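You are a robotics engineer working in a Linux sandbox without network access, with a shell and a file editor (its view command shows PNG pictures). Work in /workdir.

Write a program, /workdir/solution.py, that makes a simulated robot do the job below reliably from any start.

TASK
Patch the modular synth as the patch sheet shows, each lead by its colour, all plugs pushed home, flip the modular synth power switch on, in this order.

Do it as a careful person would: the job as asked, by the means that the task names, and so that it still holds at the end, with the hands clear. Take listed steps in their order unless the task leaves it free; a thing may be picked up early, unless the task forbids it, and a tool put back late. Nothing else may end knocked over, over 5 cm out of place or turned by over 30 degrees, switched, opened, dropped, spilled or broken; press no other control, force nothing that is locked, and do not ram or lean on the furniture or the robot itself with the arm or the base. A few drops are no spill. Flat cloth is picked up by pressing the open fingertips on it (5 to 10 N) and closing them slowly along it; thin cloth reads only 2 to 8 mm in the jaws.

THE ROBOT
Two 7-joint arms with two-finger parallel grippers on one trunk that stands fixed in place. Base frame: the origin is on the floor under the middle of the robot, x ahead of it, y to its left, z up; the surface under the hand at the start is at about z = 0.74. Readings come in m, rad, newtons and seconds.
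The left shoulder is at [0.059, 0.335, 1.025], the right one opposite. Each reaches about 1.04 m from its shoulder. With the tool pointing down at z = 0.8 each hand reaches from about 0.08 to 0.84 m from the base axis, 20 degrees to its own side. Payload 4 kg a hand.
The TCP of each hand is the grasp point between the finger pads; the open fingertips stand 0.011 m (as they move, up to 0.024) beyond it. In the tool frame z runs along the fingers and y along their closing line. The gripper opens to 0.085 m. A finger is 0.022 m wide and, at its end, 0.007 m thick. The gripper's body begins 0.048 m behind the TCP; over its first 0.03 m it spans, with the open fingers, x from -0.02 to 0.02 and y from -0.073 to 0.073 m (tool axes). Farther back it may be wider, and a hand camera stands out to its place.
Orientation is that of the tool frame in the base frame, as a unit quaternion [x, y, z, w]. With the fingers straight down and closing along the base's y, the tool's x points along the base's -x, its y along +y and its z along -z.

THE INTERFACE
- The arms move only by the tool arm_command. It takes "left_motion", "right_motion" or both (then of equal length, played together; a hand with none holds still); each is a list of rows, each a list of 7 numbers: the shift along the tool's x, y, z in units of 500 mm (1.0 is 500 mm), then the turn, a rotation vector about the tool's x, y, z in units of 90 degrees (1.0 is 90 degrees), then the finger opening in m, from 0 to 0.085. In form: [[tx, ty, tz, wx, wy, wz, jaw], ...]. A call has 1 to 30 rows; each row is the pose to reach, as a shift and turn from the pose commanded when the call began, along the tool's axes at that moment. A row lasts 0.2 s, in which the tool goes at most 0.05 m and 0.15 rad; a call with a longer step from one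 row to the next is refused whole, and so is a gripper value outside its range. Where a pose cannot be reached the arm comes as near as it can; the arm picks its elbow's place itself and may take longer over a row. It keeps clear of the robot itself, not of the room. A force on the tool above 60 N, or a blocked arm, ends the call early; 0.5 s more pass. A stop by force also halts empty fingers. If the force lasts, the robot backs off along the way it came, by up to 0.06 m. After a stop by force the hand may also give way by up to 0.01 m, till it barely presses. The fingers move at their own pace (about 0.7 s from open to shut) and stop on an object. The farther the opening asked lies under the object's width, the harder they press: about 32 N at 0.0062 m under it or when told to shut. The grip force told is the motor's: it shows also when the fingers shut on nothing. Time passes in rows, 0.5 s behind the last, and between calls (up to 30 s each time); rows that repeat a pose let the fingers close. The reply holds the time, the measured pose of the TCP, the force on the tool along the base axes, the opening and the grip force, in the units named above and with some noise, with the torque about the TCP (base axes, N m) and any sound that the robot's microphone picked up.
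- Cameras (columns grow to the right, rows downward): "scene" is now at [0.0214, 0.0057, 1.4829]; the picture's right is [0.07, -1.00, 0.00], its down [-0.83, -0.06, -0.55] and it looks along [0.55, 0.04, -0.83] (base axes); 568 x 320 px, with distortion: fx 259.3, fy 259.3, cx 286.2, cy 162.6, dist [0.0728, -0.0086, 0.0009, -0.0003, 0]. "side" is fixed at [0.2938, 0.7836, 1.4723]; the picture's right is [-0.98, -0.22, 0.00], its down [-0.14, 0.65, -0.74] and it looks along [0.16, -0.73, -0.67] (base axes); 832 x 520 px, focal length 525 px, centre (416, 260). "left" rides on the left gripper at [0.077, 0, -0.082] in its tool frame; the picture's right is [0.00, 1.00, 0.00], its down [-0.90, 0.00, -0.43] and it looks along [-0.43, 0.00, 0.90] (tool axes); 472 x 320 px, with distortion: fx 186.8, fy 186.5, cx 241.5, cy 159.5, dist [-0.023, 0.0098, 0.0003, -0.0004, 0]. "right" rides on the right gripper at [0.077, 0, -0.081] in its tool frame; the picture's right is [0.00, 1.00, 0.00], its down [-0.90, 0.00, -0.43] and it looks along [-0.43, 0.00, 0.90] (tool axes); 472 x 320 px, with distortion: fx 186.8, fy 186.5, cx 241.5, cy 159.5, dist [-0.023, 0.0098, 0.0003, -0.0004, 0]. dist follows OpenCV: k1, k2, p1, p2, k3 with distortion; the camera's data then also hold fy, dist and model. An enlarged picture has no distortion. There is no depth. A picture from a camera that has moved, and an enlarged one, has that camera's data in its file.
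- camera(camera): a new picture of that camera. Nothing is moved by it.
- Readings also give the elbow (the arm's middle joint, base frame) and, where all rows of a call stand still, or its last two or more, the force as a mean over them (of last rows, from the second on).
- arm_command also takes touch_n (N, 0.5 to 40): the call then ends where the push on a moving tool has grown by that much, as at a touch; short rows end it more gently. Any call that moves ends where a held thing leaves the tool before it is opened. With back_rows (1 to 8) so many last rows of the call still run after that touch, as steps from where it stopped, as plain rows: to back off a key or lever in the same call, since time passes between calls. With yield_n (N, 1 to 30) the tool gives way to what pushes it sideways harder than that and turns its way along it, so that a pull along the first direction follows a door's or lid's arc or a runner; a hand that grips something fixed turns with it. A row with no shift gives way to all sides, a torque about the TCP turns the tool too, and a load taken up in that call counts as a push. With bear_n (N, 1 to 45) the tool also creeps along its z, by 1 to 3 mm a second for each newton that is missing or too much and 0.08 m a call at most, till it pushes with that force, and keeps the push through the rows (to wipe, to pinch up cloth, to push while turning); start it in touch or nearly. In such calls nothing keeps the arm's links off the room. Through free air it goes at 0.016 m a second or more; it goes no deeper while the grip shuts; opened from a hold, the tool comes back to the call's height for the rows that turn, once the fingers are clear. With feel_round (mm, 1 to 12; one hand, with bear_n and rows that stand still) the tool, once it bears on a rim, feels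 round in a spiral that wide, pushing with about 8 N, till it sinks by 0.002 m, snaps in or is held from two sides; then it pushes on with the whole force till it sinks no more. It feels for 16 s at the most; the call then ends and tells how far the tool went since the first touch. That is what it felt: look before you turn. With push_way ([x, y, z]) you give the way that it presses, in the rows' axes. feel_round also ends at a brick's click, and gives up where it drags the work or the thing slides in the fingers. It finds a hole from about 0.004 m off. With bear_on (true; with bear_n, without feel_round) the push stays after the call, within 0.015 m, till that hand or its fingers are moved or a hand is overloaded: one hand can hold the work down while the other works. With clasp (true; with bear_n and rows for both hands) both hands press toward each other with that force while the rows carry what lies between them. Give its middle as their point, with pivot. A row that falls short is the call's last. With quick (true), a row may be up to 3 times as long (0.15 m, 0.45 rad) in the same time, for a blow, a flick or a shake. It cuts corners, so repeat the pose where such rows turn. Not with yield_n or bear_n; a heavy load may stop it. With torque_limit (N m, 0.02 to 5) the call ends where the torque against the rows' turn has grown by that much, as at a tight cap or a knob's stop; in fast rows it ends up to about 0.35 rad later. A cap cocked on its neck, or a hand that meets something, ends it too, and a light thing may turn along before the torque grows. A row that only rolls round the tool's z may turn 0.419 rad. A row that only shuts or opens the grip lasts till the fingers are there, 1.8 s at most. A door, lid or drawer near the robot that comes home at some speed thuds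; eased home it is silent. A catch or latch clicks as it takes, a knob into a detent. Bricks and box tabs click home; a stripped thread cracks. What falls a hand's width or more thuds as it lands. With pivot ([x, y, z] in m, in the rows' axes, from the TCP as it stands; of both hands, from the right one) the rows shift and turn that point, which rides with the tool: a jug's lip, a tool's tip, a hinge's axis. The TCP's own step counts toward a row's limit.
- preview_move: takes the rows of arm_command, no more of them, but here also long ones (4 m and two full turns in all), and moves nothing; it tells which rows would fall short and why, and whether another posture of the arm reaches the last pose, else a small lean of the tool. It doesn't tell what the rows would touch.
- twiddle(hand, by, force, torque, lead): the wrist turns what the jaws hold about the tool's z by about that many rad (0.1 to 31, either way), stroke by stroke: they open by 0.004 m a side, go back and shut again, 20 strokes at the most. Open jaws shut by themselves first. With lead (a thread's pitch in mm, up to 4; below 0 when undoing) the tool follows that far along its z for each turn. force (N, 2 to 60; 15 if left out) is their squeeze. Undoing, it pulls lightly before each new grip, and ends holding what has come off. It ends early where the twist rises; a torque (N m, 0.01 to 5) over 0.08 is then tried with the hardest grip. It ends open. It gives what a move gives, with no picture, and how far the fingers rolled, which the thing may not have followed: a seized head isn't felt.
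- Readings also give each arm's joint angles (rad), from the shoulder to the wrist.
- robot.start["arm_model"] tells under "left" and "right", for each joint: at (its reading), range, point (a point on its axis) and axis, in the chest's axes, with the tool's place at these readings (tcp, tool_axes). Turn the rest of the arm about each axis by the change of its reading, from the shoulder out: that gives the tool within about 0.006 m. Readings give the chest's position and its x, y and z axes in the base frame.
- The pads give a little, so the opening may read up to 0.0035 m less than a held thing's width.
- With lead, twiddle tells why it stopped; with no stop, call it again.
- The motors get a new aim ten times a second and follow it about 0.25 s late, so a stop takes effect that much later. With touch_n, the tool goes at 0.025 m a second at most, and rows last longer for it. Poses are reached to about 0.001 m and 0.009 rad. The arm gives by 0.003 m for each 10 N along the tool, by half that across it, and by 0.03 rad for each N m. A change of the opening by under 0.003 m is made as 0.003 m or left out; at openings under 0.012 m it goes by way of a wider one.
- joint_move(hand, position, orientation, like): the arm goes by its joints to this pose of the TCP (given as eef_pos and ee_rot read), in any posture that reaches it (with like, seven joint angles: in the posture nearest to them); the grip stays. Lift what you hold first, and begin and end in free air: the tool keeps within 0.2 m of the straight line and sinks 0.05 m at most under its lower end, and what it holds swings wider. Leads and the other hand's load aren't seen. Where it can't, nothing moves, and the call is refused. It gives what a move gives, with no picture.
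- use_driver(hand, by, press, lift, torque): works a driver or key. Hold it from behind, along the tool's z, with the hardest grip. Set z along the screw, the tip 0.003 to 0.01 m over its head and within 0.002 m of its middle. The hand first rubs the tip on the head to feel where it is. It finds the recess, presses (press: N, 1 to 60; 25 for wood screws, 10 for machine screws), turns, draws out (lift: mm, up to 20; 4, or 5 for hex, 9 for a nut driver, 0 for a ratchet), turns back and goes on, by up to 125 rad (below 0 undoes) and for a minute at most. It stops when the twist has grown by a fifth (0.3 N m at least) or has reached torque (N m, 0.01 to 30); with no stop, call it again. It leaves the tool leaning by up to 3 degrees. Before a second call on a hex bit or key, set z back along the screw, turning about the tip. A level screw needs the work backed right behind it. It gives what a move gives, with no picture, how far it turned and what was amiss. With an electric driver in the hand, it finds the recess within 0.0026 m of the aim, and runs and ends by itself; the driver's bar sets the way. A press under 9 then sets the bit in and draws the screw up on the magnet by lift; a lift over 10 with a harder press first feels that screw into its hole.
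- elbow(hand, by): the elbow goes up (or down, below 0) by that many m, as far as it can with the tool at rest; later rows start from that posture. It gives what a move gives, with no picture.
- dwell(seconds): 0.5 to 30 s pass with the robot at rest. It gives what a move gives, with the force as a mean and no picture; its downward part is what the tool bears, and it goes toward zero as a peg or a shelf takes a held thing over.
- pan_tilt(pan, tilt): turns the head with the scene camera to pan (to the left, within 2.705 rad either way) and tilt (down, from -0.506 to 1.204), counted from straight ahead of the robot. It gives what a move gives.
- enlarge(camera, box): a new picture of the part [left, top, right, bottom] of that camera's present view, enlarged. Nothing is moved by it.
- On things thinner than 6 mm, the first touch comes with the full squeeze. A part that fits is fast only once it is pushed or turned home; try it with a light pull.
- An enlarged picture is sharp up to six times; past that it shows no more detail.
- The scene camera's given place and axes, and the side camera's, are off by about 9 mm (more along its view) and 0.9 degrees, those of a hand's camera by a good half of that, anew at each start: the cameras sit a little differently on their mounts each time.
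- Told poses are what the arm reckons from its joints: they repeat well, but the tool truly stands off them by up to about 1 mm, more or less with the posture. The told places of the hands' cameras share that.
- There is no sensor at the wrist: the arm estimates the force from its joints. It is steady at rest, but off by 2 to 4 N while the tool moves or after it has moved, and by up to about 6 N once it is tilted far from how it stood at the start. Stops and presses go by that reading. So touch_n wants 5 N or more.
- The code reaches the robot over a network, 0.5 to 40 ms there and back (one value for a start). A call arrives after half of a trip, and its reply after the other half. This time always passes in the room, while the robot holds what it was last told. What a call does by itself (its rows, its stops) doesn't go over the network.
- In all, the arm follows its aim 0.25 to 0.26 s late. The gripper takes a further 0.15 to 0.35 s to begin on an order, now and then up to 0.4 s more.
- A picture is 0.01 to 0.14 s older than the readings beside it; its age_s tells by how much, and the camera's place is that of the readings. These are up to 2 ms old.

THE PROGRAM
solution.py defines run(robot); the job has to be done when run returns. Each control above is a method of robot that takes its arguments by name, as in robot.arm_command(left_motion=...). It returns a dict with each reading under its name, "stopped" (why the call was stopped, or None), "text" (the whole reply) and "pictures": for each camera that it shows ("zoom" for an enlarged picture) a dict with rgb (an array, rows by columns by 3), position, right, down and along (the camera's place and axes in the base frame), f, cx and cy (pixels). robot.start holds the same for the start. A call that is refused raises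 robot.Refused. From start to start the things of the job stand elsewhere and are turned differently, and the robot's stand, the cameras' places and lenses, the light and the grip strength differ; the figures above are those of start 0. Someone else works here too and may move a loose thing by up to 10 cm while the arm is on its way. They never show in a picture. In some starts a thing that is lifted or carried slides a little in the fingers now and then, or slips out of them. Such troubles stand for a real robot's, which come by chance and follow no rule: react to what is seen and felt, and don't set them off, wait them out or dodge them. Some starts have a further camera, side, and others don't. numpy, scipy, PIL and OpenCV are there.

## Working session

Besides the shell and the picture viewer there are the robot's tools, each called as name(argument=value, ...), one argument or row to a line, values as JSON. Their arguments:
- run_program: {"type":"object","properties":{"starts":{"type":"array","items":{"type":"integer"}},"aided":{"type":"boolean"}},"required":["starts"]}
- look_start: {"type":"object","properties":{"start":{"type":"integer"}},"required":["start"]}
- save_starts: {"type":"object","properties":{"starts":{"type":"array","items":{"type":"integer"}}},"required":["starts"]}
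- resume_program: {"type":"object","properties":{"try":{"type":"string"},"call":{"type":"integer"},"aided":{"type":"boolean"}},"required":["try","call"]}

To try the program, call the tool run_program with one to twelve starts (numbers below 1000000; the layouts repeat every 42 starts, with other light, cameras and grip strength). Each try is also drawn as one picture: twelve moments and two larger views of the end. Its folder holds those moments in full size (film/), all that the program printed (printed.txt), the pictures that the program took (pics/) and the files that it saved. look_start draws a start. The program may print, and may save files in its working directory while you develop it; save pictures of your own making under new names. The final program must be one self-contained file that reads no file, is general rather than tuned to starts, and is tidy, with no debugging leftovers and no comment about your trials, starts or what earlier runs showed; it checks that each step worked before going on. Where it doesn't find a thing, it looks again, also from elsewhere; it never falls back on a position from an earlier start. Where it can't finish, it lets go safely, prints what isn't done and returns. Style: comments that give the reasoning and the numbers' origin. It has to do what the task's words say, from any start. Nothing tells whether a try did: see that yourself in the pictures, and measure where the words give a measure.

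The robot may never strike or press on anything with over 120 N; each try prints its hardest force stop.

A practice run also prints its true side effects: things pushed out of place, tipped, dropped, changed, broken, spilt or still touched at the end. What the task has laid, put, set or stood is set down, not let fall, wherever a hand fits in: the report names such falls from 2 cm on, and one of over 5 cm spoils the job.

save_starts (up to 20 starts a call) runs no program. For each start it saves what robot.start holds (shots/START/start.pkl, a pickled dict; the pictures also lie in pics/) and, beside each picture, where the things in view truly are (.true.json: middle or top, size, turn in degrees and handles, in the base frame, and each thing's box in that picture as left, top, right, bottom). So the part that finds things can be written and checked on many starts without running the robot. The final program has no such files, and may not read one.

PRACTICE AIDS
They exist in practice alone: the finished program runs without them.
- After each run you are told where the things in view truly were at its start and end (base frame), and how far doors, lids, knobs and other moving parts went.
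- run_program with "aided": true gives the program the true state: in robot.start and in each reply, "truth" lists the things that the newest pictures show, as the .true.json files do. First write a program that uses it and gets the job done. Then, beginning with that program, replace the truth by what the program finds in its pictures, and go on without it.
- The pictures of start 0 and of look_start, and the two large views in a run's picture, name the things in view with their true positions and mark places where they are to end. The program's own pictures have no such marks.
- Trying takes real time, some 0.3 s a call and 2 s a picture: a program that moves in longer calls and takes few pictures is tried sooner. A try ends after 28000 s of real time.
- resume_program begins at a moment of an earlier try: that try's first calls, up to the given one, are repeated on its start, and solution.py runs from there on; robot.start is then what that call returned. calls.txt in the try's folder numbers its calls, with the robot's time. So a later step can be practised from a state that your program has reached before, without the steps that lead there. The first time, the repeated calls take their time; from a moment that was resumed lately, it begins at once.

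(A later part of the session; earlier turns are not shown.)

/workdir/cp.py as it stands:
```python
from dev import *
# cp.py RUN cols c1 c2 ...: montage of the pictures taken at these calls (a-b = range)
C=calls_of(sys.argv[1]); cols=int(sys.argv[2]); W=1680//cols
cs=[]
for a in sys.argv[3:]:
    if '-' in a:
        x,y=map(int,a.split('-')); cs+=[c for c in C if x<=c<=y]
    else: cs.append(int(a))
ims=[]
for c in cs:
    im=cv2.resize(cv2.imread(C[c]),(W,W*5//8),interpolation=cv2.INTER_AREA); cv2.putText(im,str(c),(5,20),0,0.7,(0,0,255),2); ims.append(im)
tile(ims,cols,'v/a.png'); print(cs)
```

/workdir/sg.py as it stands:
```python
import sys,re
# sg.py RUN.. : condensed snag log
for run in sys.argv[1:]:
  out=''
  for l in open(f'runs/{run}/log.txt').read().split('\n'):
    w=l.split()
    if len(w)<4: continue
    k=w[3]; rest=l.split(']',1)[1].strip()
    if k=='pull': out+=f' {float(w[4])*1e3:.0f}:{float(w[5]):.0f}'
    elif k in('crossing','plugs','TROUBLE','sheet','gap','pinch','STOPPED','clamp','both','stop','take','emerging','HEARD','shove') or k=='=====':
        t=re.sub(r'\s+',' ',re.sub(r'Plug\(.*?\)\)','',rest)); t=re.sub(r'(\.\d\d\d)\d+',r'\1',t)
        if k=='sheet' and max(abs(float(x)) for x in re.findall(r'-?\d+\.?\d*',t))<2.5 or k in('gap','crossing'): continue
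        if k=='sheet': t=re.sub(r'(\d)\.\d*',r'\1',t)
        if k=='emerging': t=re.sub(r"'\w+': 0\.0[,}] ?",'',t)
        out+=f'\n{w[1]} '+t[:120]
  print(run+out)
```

```bash
cd /workdir; export OMP_NUM_THREADS=1; python cp.py 060_start23 4 231 238 247 289 290 320 321 329 354 355 359 362
```

```text
[231, 238, 247, 289, 290, 320, 321, 329, 354, 355, 359, 362]
```

View /workdir/v/a.png

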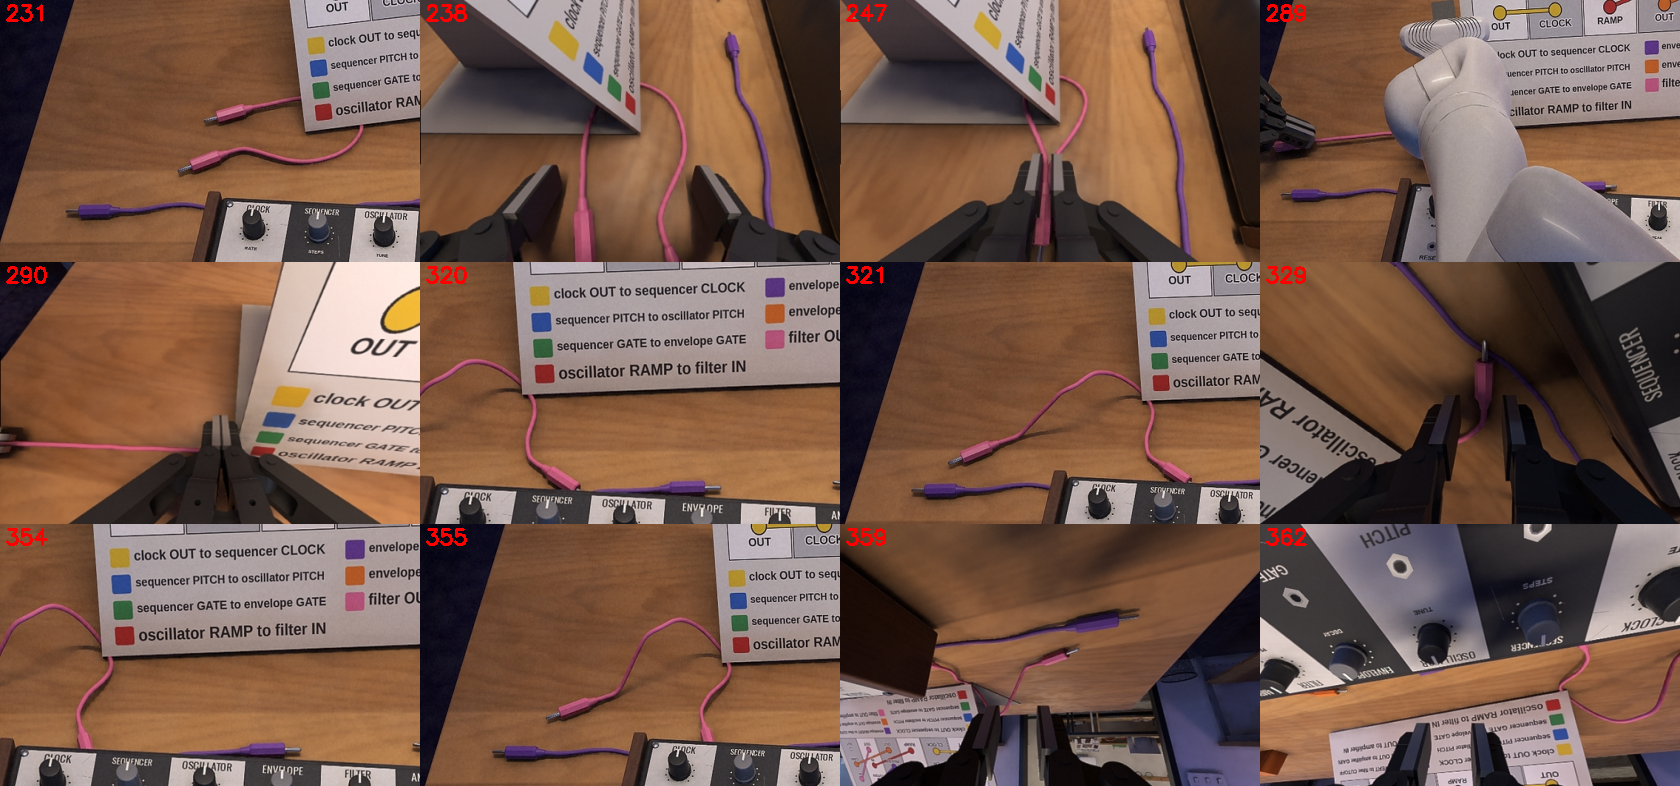

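```bash
cd /workdir; export OMP_NUM_THREADS=1; sed -n '/ c321 /,/ c349 /p' runs/060_start23/log.txt | cut -c1-220; sed -n '330,346p' runs/060_start23/calls.txt | cut -c1-200;  grep -n "pull" runs/060_start23/log.txt | sed -n '14,60p' | cut -c1-120 | tail -12; grep "c11[5-9] \|c12[01] \|c23[1-8] \|c26[3-9] \|c270" runs/060_start65/log.txt | cut -c1-200; python cp.py 060_start65 4 66 84 109 110 115 117 158 223 224 231 233 265
```

```text
[476s c321 f0] plugs ['pink'] [0.1513 0.0493 0.0027] [-0.0223  0.081   0.0027] 0.005 0.1642 0.089
[476s c322 f0] crowding 0.0045
[476s c322 f0] take left 1.8308 Plug(foot=array([0.019 , 0.    , 0.0199]), axis=array([1., 0., 0.])) [-0.0002 -0.0002 -1.    ] 0 0.022 [-0.  0. -1.]
[490s c327 f0] lying [(0.7445010770962659, array([-0.002 , -0.0044, -0.    ]), array([-0.5867, -0.8098,  0.0005]), [34])]
[492s c329 f0] lying [(0.8114657236428098, array([ 0.0017,  0.0038, -0.    ]), array([-0.6065, -0.7951, -0.    ]), [38])]
[494s c331 f0] touch [-0.0002  0.0003 -0.0005] True [-1.4  1.1  0.5]
[496s c333 f0] gap 0.0119 40.9
[515s c348 f0] sheet [ 0.0044 -0.009  -0.0023] 0.0016
[515s c349 f0] crossing ['pink'] 0.005 0
330 492.5 s arm_command
331 493.9 s arm_command
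332 494.7 s arm_command
333 496.2 s arm_command
334 496.9 s arm_command
335 499.0 s arm_command
336 500.2 s arm_command
337 501.3 s arm_command
338 502.4 s arm_command
339 503.1 s arm_command
340 504.7 s arm_command
341 505.8 s arm_command
342 507.6 s joint_move
343 508.8 s joint_move
344 510.4 s arm_command
345 514.2 s joint_move
346 515.3 s arm_command
93:[414s c277 f0] pull 0.0612 32.6 0.0022 [30.8357 -2.2561 -2.1   ]
94:[416s c278 f0] pull 0.0635 33.6 0.0022 [30.8037 -2.4536 -2.1   ]
95:[419s c279 f0] pull 0.0656 32.6 0.0022 [30.4408 -2.1922 -2.2   ]
96:[421s c280 f0] pull 0.0678 33.1 0.0022 [30.3102 -2.3737 -2.    ]
97:[423s c281 f0] pull 0.07 33.0 0.0022 [30.3102 -2.3737 -2.1   ]
98:[426s c282 f0] pull 0.0724 32.4 0.0022 [30.1287 -2.243  -2.1   ]
99:[428s c283 f0] pull 0.0749 32.9 0.0022 [30.2942 -2.4724 -2.2   ]
100:[430s c284 f0] pull 0.0772 32.7 0.0022 [30.3769 -2.5871 -2.    ]
101:[433s c285 f0] pull 0.08 32.4 0.0022 [30.3929 -2.4884 -2.    ]
102:[435s c286 f0] pull 0.1309 10.3 0.0022 [ 6.9392 -0.3128 -1.4   ]
103:[436s c287 f0] pull 0.1405 12.4 0.0022 [ 8.465   0.3519 -3.7   ]
104:[438s c288 f0] pull 0.155 10.6 0.0022 [ 8.2196  0.0877 -2.4   ]
[179s c115 f0] lying [(0.8809949363385496, array([-0.0033,  0.0001, -0.    ]), array([-0.4677, -0.8839, -0.0008]), [38])]
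[180s c117 f0] lying [(0.8743274403501642, array([-0.0002,  0.0002, -0.    ]), array([-0.4691, -0.8831, -0.0015]), [38])]
[182s c119 f0] touch [0.0002 0.0001 0.001 ] True [-1.5  0.9  1.5]
[185s c121 f0] gap 0.0 19.2
[185s c121 f0] TROUBLE the fingers missed the plug
[334s c231 f0] lying [(0.8824066348011733, array([-0.0002,  0.0013,  0.    ]), array([-0.5365, -0.8439, -0.0005]), [38])]
[335s c233 f0] lying [(0.882298285421256, array([0.0003, 0.0003, 0.    ]), array([-0.5393, -0.8421, -0.0009]), [38])]
[338s c236 f0] touch [-0.0003 -0.0004  0.0062] True [-0.5 -0.2  0.3]
[341s c238 f0] gap 0.0 16.5
[341s c238 f0] TROUBLE the fingers missed the plug
[375s c263 f0] lying [(0.8942507808819501, array([-0.0001,  0.0013,  0.    ]), array([-0.5136, -0.858 , -0.    ]), [38])]
[376s c265 f0] lying [(0.8860445779356719, array([-0.0001,  0.0001,  0.    ]), array([-0.5135, -0.8581, -0.0004]), [38])]
[380s c268 f0] touch [0.0004 0.0005 0.0063] True [-2.1 -0.7  1.6]
[382s c270 f0] gap 0.0 16.1
[382s c270 f0] TROUBLE the fingers missed the plug
[66, 84, 109, 110, 115, 117, 158, 223, 224, 231, 233, 265]
```

View /workdir/v/a.png

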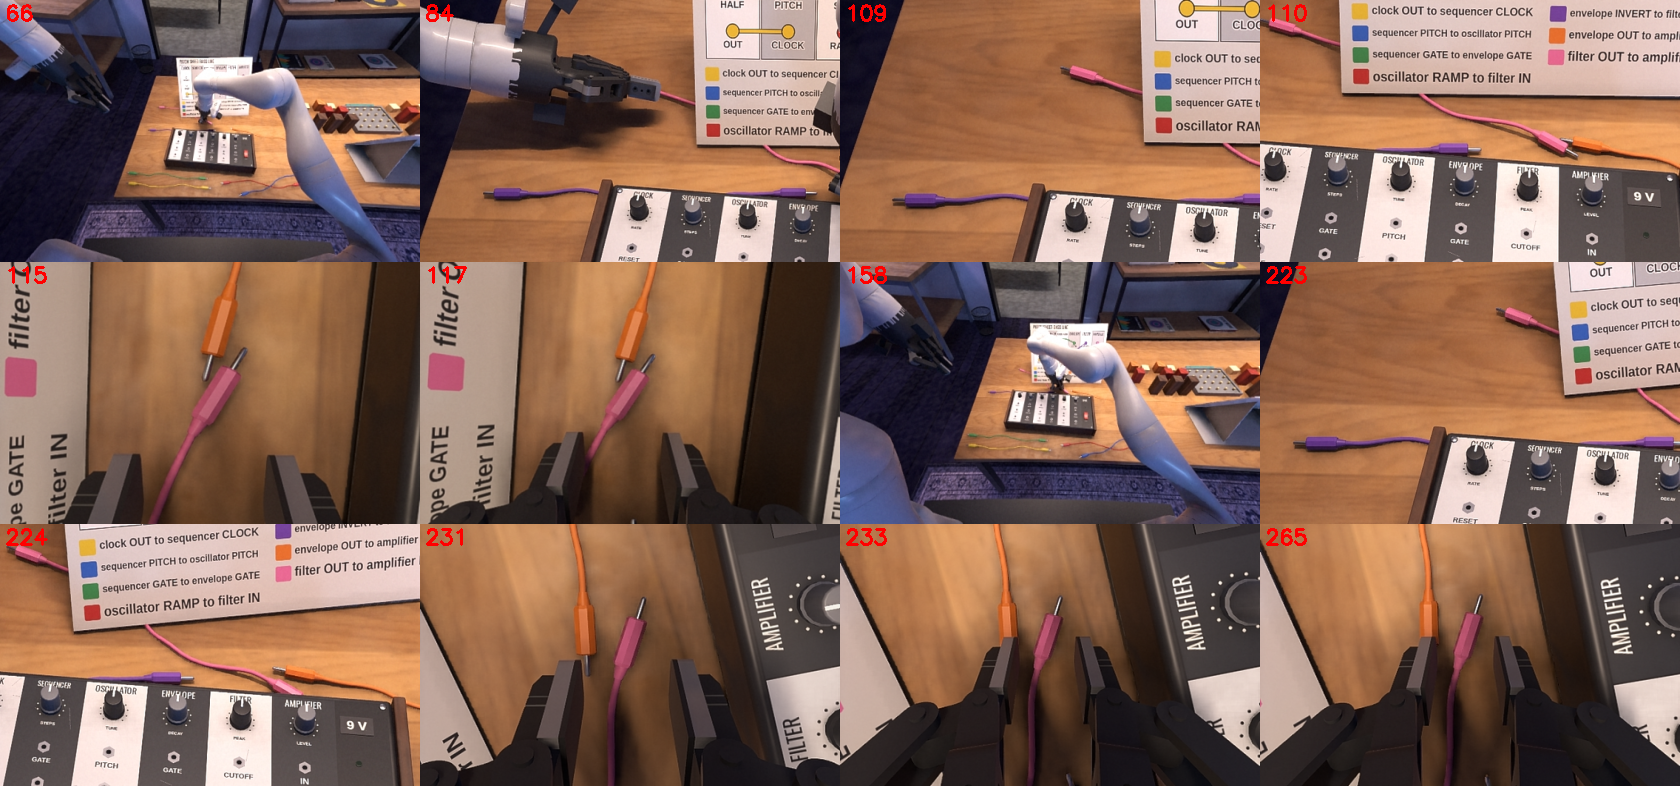

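```bash
cd /workdir; python sg.py 054_start38 054_start3 056_start38 057_start38 058_start38 059_start38 2>&1 | grep "^05\|plugs\|stop \|take\|clamp\|both" | cut -c1-190 | awk '!/plugs/ || p!=$4$5$6$7 {print} /plugs/ {p=$4$5$6$7}' | head -90
```

```text
054_start38
c47 plugs ['purple'] [ 0.036 -0.021 0.002] [-0.257 0.055 0.002] 0.048 0.087 0.216
c47 take left 3.252 [ 0. 0.000 -1. ] 0 0.022 [-0. 0. -1.]
c74 plugs ['purple'] [ 0.034 -0.019 0.002] [0.117 0.041 0.002] 0.046 0.083 0.173
c74 take left 19.638 [-0. -0.000 -1. ] 0 0.022 [-0.003 -0.422 -0.906]
c92 stop 8.894 [ 0.677 0.460 -0.573] 7:6 9:10 17:12 18:18 38:14 44:18 53:18 67:16 77:19
c131 plugs ['purple'] [0.090 0.017 0.002] [0.047 0.103 0.002] 0.046 0.138 0.148
c133 take left 1.319 [-0. -0. -1.] 0 0.022 [-0. 0. -1.]
c258 plugs ['purple'] [0.092 0.004 0.002] [0.100 0.020 0.002] 0.045 0.138 0.146
c260 clamp 9.343 [0.060 0.013 0.013] [ 0.148 -0.626 -0.764]
c273 both 0.004 [-1.5 -0.1 3. ]
c277 stop 5.617 [ 0.792 0.439 -0.422] 6:6 7:10 9:16
054_start3
c48 plugs ['pink'] [ 0.032 -0.035 0.002] [-0.259 0.046 0.002] 0.033 0.075 0.230
c48 take left 9.514 [-0. -0.000 -1. ] -0.3 0.028 [ 0.383 0.717 -0.582]
c74 plugs ['pink'] [ 0.028 -0.041 0.002] [0.122 0.024 0.002] 0.033 0.075 0.162
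c74 take left 8.597 [ 0.264 -0.131 -0.955] 0 0.022 [ 0.292 -0.040 -0.955]
c99 plugs ['pink'] [ 0.027 -0.036 0.002] [ 0.130 -0.001 0.002] 0.031 0.071 0.166
c99 take left 26.282 [ 0.286 -0.070 -0.955] 0 0.022 [ 0.412 -0.457 -0.787]
c118 stop 8.556 [ 0.818 0.39 -0.422] 4:5 15:6 26:8 36:9 48:8 63:8 72:9
c153 plugs ['pink'] [0.097 0.001 0.002] [0.127 0.053 0.002] 0.004 0.102 0.148
c155 take left 1.877 [ 0.000 0.000 -1. ] 0 0.022 [ 0.301 0.386 -0.871]
c181 plugs ['pink'] [0.135 0.008 0.002] [0.096 0.002 0.002] 0.004 0.144 0.102
c183 take left 5.931 [-0.000 0.000 -1. ] -0.3 0.028 [ 0.23 -0.455 -0.859]
c209 plugs ['pink'] [ 0.096 -0.004 0.002] [0.135 0.057 0.002] 0.005 0.103 0.155
c211 take left 1.953 [-0.000 -0.000 -1. ] 0 0.022 [ 0.304 0.384 -0.871]
c236 plugs ['pink'] [0.137 0.012 0.002] [ 0.096 -0.001 0.002] 0.004 0.146 0.102
c238 take left 5.995 [ 0.000 -0.000 -1. ] -0.3 0.028 [ 0.226 -0.457 -0.859]
c264 plugs ['pink'] [ 0.095 -0.006 0.002] [0.138 0.073 0.002] 0.005 0.103 0.163
c266 take left 2.034 [ 0. 0.000 -1. ] 0 0.022 [ 0.305 0.382 -0.871]
c293 plugs ['pink'] [0.136 0.011 0.002] [ 0.095 -0.008 0.002] 0.005 0.146 0.103
c295 take left 6.396 [ 0. -0.000 -1. ] -0.3 0.028 [ 0.224 -0.458 -0.859]
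056_start38
c47 plugs ['purple'] [ 0.036 -0.021 0.002] [-0.256 0.056 0.002] 0.046 0.085 0.218
c48 take left 3.29 [ 0. 0.000 -1. ] 0 0.022 [-0. 0. -1.]
c75 plugs ['purple'] [ 0.035 -0.019 0.002] [0.123 0.025 0.002] 0.046 0.083 0.175
c75 take left 19.608 [-0. -0.000 -1. ] 0 0.022 [-0.002 -0.422 -0.906]
c93 stop 9.001 [ 0.677 0.461 -0.573] 6:5 10:8 12:16 25:15 26:21 47:14 49:20 70:16 72:22 74:27 81:30 112:17
c135 plugs ['purple'] [0.105 0.024 0.002] [0.008 0.102 0.002] 0.048 0.156 0.123
c136 take left 1.066 [ 0. -0. -1.] 0 0.022 [-0. 0. -1.]
c157 plugs ['purple'] [0.104 0.024 0.002] [0.010 0.100 0.002] 0.048 0.156 0.121
c158 take left 1.022 [ 0.000 -0.000 -1. ] 0 0.022 [-0. 0. -1.]
c179 plugs ['purple'] [0.104 0.024 0.002] [0.012 0.100 0.002] 0.048 0.155 0.122
c180 take left 0.991 [ 0. -0. -1.] 0 0.022 [-0. 0. -1.]
c201 plugs ['purple'] [0.104 0.024 0.002] [0.013 0.100 0.002] 0.048 0.155 0.122
c202 take left 0.989 [ 0.000 -0.000 -1. ] 0 0.022 [-0. 0. -1.]
c223 plugs ['purple'] [0.104 0.024 0.002] [0.014 0.099 0.002] 0.048 0.155 0.122
c224 take left 1.000 [ 0.000 -0.000 -1. ] 0 0.022 [-0. 0. -1.]
c245 plugs ['purple'] [0.104 0.024 0.002] [0.015 0.099 0.002] 0.048 0.155 0.121
c246 take left 0.988 [ 0.000 -0.000 -1. ] 0 0.022 [-0. 0. -1.]
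c267 plugs ['purple'] [0.104 0.024 0.002] [0.017 0.098 0.002] 0.048 0.155 0.121
c268 take left 0.976 [ 0.000 -0.000 -1. ] 0 0.022 [-0. 0. -1.]
057_start38
c48 plugs ['purple'] [ 0.036 -0.021 0.002] [-0.257 0.055 0.002] 0.047 0.086 0.217
c49 take left 3.315 [ 0.000 0.000 -1. ] 0 0.022 [-0. 0. -1.]
c77 plugs ['purple'] [ 0.035 -0.019 0.002] [0.121 0.025 0.002] 0.046 0.083 0.173
c77 take left 19.611 [-0. -0.000 -1. ] 0 0.022 [-0.002 -0.422 -0.906]
c95 stop 8.887 [ 0.749 0.510 -0.422] 6:6 10:9 17:13 30:11 32:17 36:22 50:21 52:25 71:20 86:19
c136 plugs ['purple'] [0.093 0.025 0.002] [0.031 0.102 0.002] 0.047 0.142 0.134
c137 take left 1.032 [ 0. -0. -1.] 0 0.022 [-0. 0. -1.]
c163 plugs ['purple'] [0.091 0.026 0.002] [0.063 0.067 0.002] 0.046 0.14 0.131
c165 clamp 11.164 [0.062 0.046 0.013] [ 0.338 -0.706 -0.621]
c178 both 0.006 [-4.2 1.7 5.2]
c182 stop 5.800 [ 0.808 0.410 -0.422] 11:3 20:6 27:10 31:13 59:4 71:6 83:5 94:6 106:7 120:5
058_start38
c45 stop left 0.189 [-0.286 -0.496 -0.819]
c69 plugs ['purple'] [ 0.028 -0.045 0.002] [-0.243 0.069 0.002] 0.04 0.082 0.214
c70 take left 3.264 [ 0. 0.000 -1. ] 0 0.022 [-0.094 0.412 -0.906]
c100 plugs ['purple'] [ 0.026 -0.048 0.002] [0.131 0.015 0.002] 0.039 0.082 0.173
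c100 take left 18.469 [ 0. 0. -1.] -0.55 0.034 [ 0.259 -0.730 -0.631]
c119 stop right 1.867 [-0. -0.819 -0.573] 9:2 13:6 15:13 16:18 22:21 60:7 72:6 84:7 97:6
c158 plugs ['purple'] [0.116 0.006 0.002] [0.057 0.076 0.002] 0.036 0.152 0.126
c161 take left 0.923 [ 0. -0.000 -1. ] 0 0.022 [-0. 0. -1.]
c187 plugs ['purple'] [0.115 0.006 0.002] [0.078 0.046 0.002] 0.035 0.150 0.124
c189 clamp 5.050 [0.066 0.012 0.013] [ 0.080 -0.779 -0.621]
c202 both 0.004 [-3.5 1. 2.5]
c206 stop right 1.008 [ 0. -0.819 -0.573] 4:6 9:7 21:8 27:11 30:17 34:23 47:20 60:23 68:22 70:30 129:0
059_start38
c45 stop left 0.189 [-0.286 -0.496 -0.819]
c69 plugs ['purple'] [ 0.028 -0.045 0.002] [-0.244 0.064 0.002] 0.039 0.081 0.215
c70 take left 3.180 [-0. 0.000 -1. ] 0 0.022 [-0.087 0.413 -0.906]
c99 plugs ['purple'] [ 0.029 -0.044 0.002] [0.127 0.020 0.002] 0.039 0.081 0.171
c99 take left 20.477 [ 0.000 0.000 -1. ] -0.55 0.034 [ 0.247 -0.734 -0.631]
c117 stop right 3.579 [ 0.212 -0.791 -0.573] 9:2 12:7 14:12 16:17 19:22 22:28 73:6 75:11 76:15 79:22 81:28 104:16
c160 plugs ['purple'] [0.117 0.015 0.002] [0.039 0.090 0.002] 0.036 0.155 0.124
c161 take left 1.011 [ 0. -0. -1.] 0 0.022 [-0. 0. -1.]
c187 plugs ['purple'] [0.117 0.015 0.002] [0.067 0.059 0.002] 0.035 0.154 0.120
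c189 clamp 10.969 [0.072 0.026 0.013] [ 0.387 -0.680 -0.621]
c201 both 0.003 [-3.4 -0.6 3.5]
c205 stop right 3.919 [ 0.234 -0.875 -0.422] 11:2 17:5 18:11 20:16 23:22 37:20 50:21 56:23 115:-1 120:1 132:1
```

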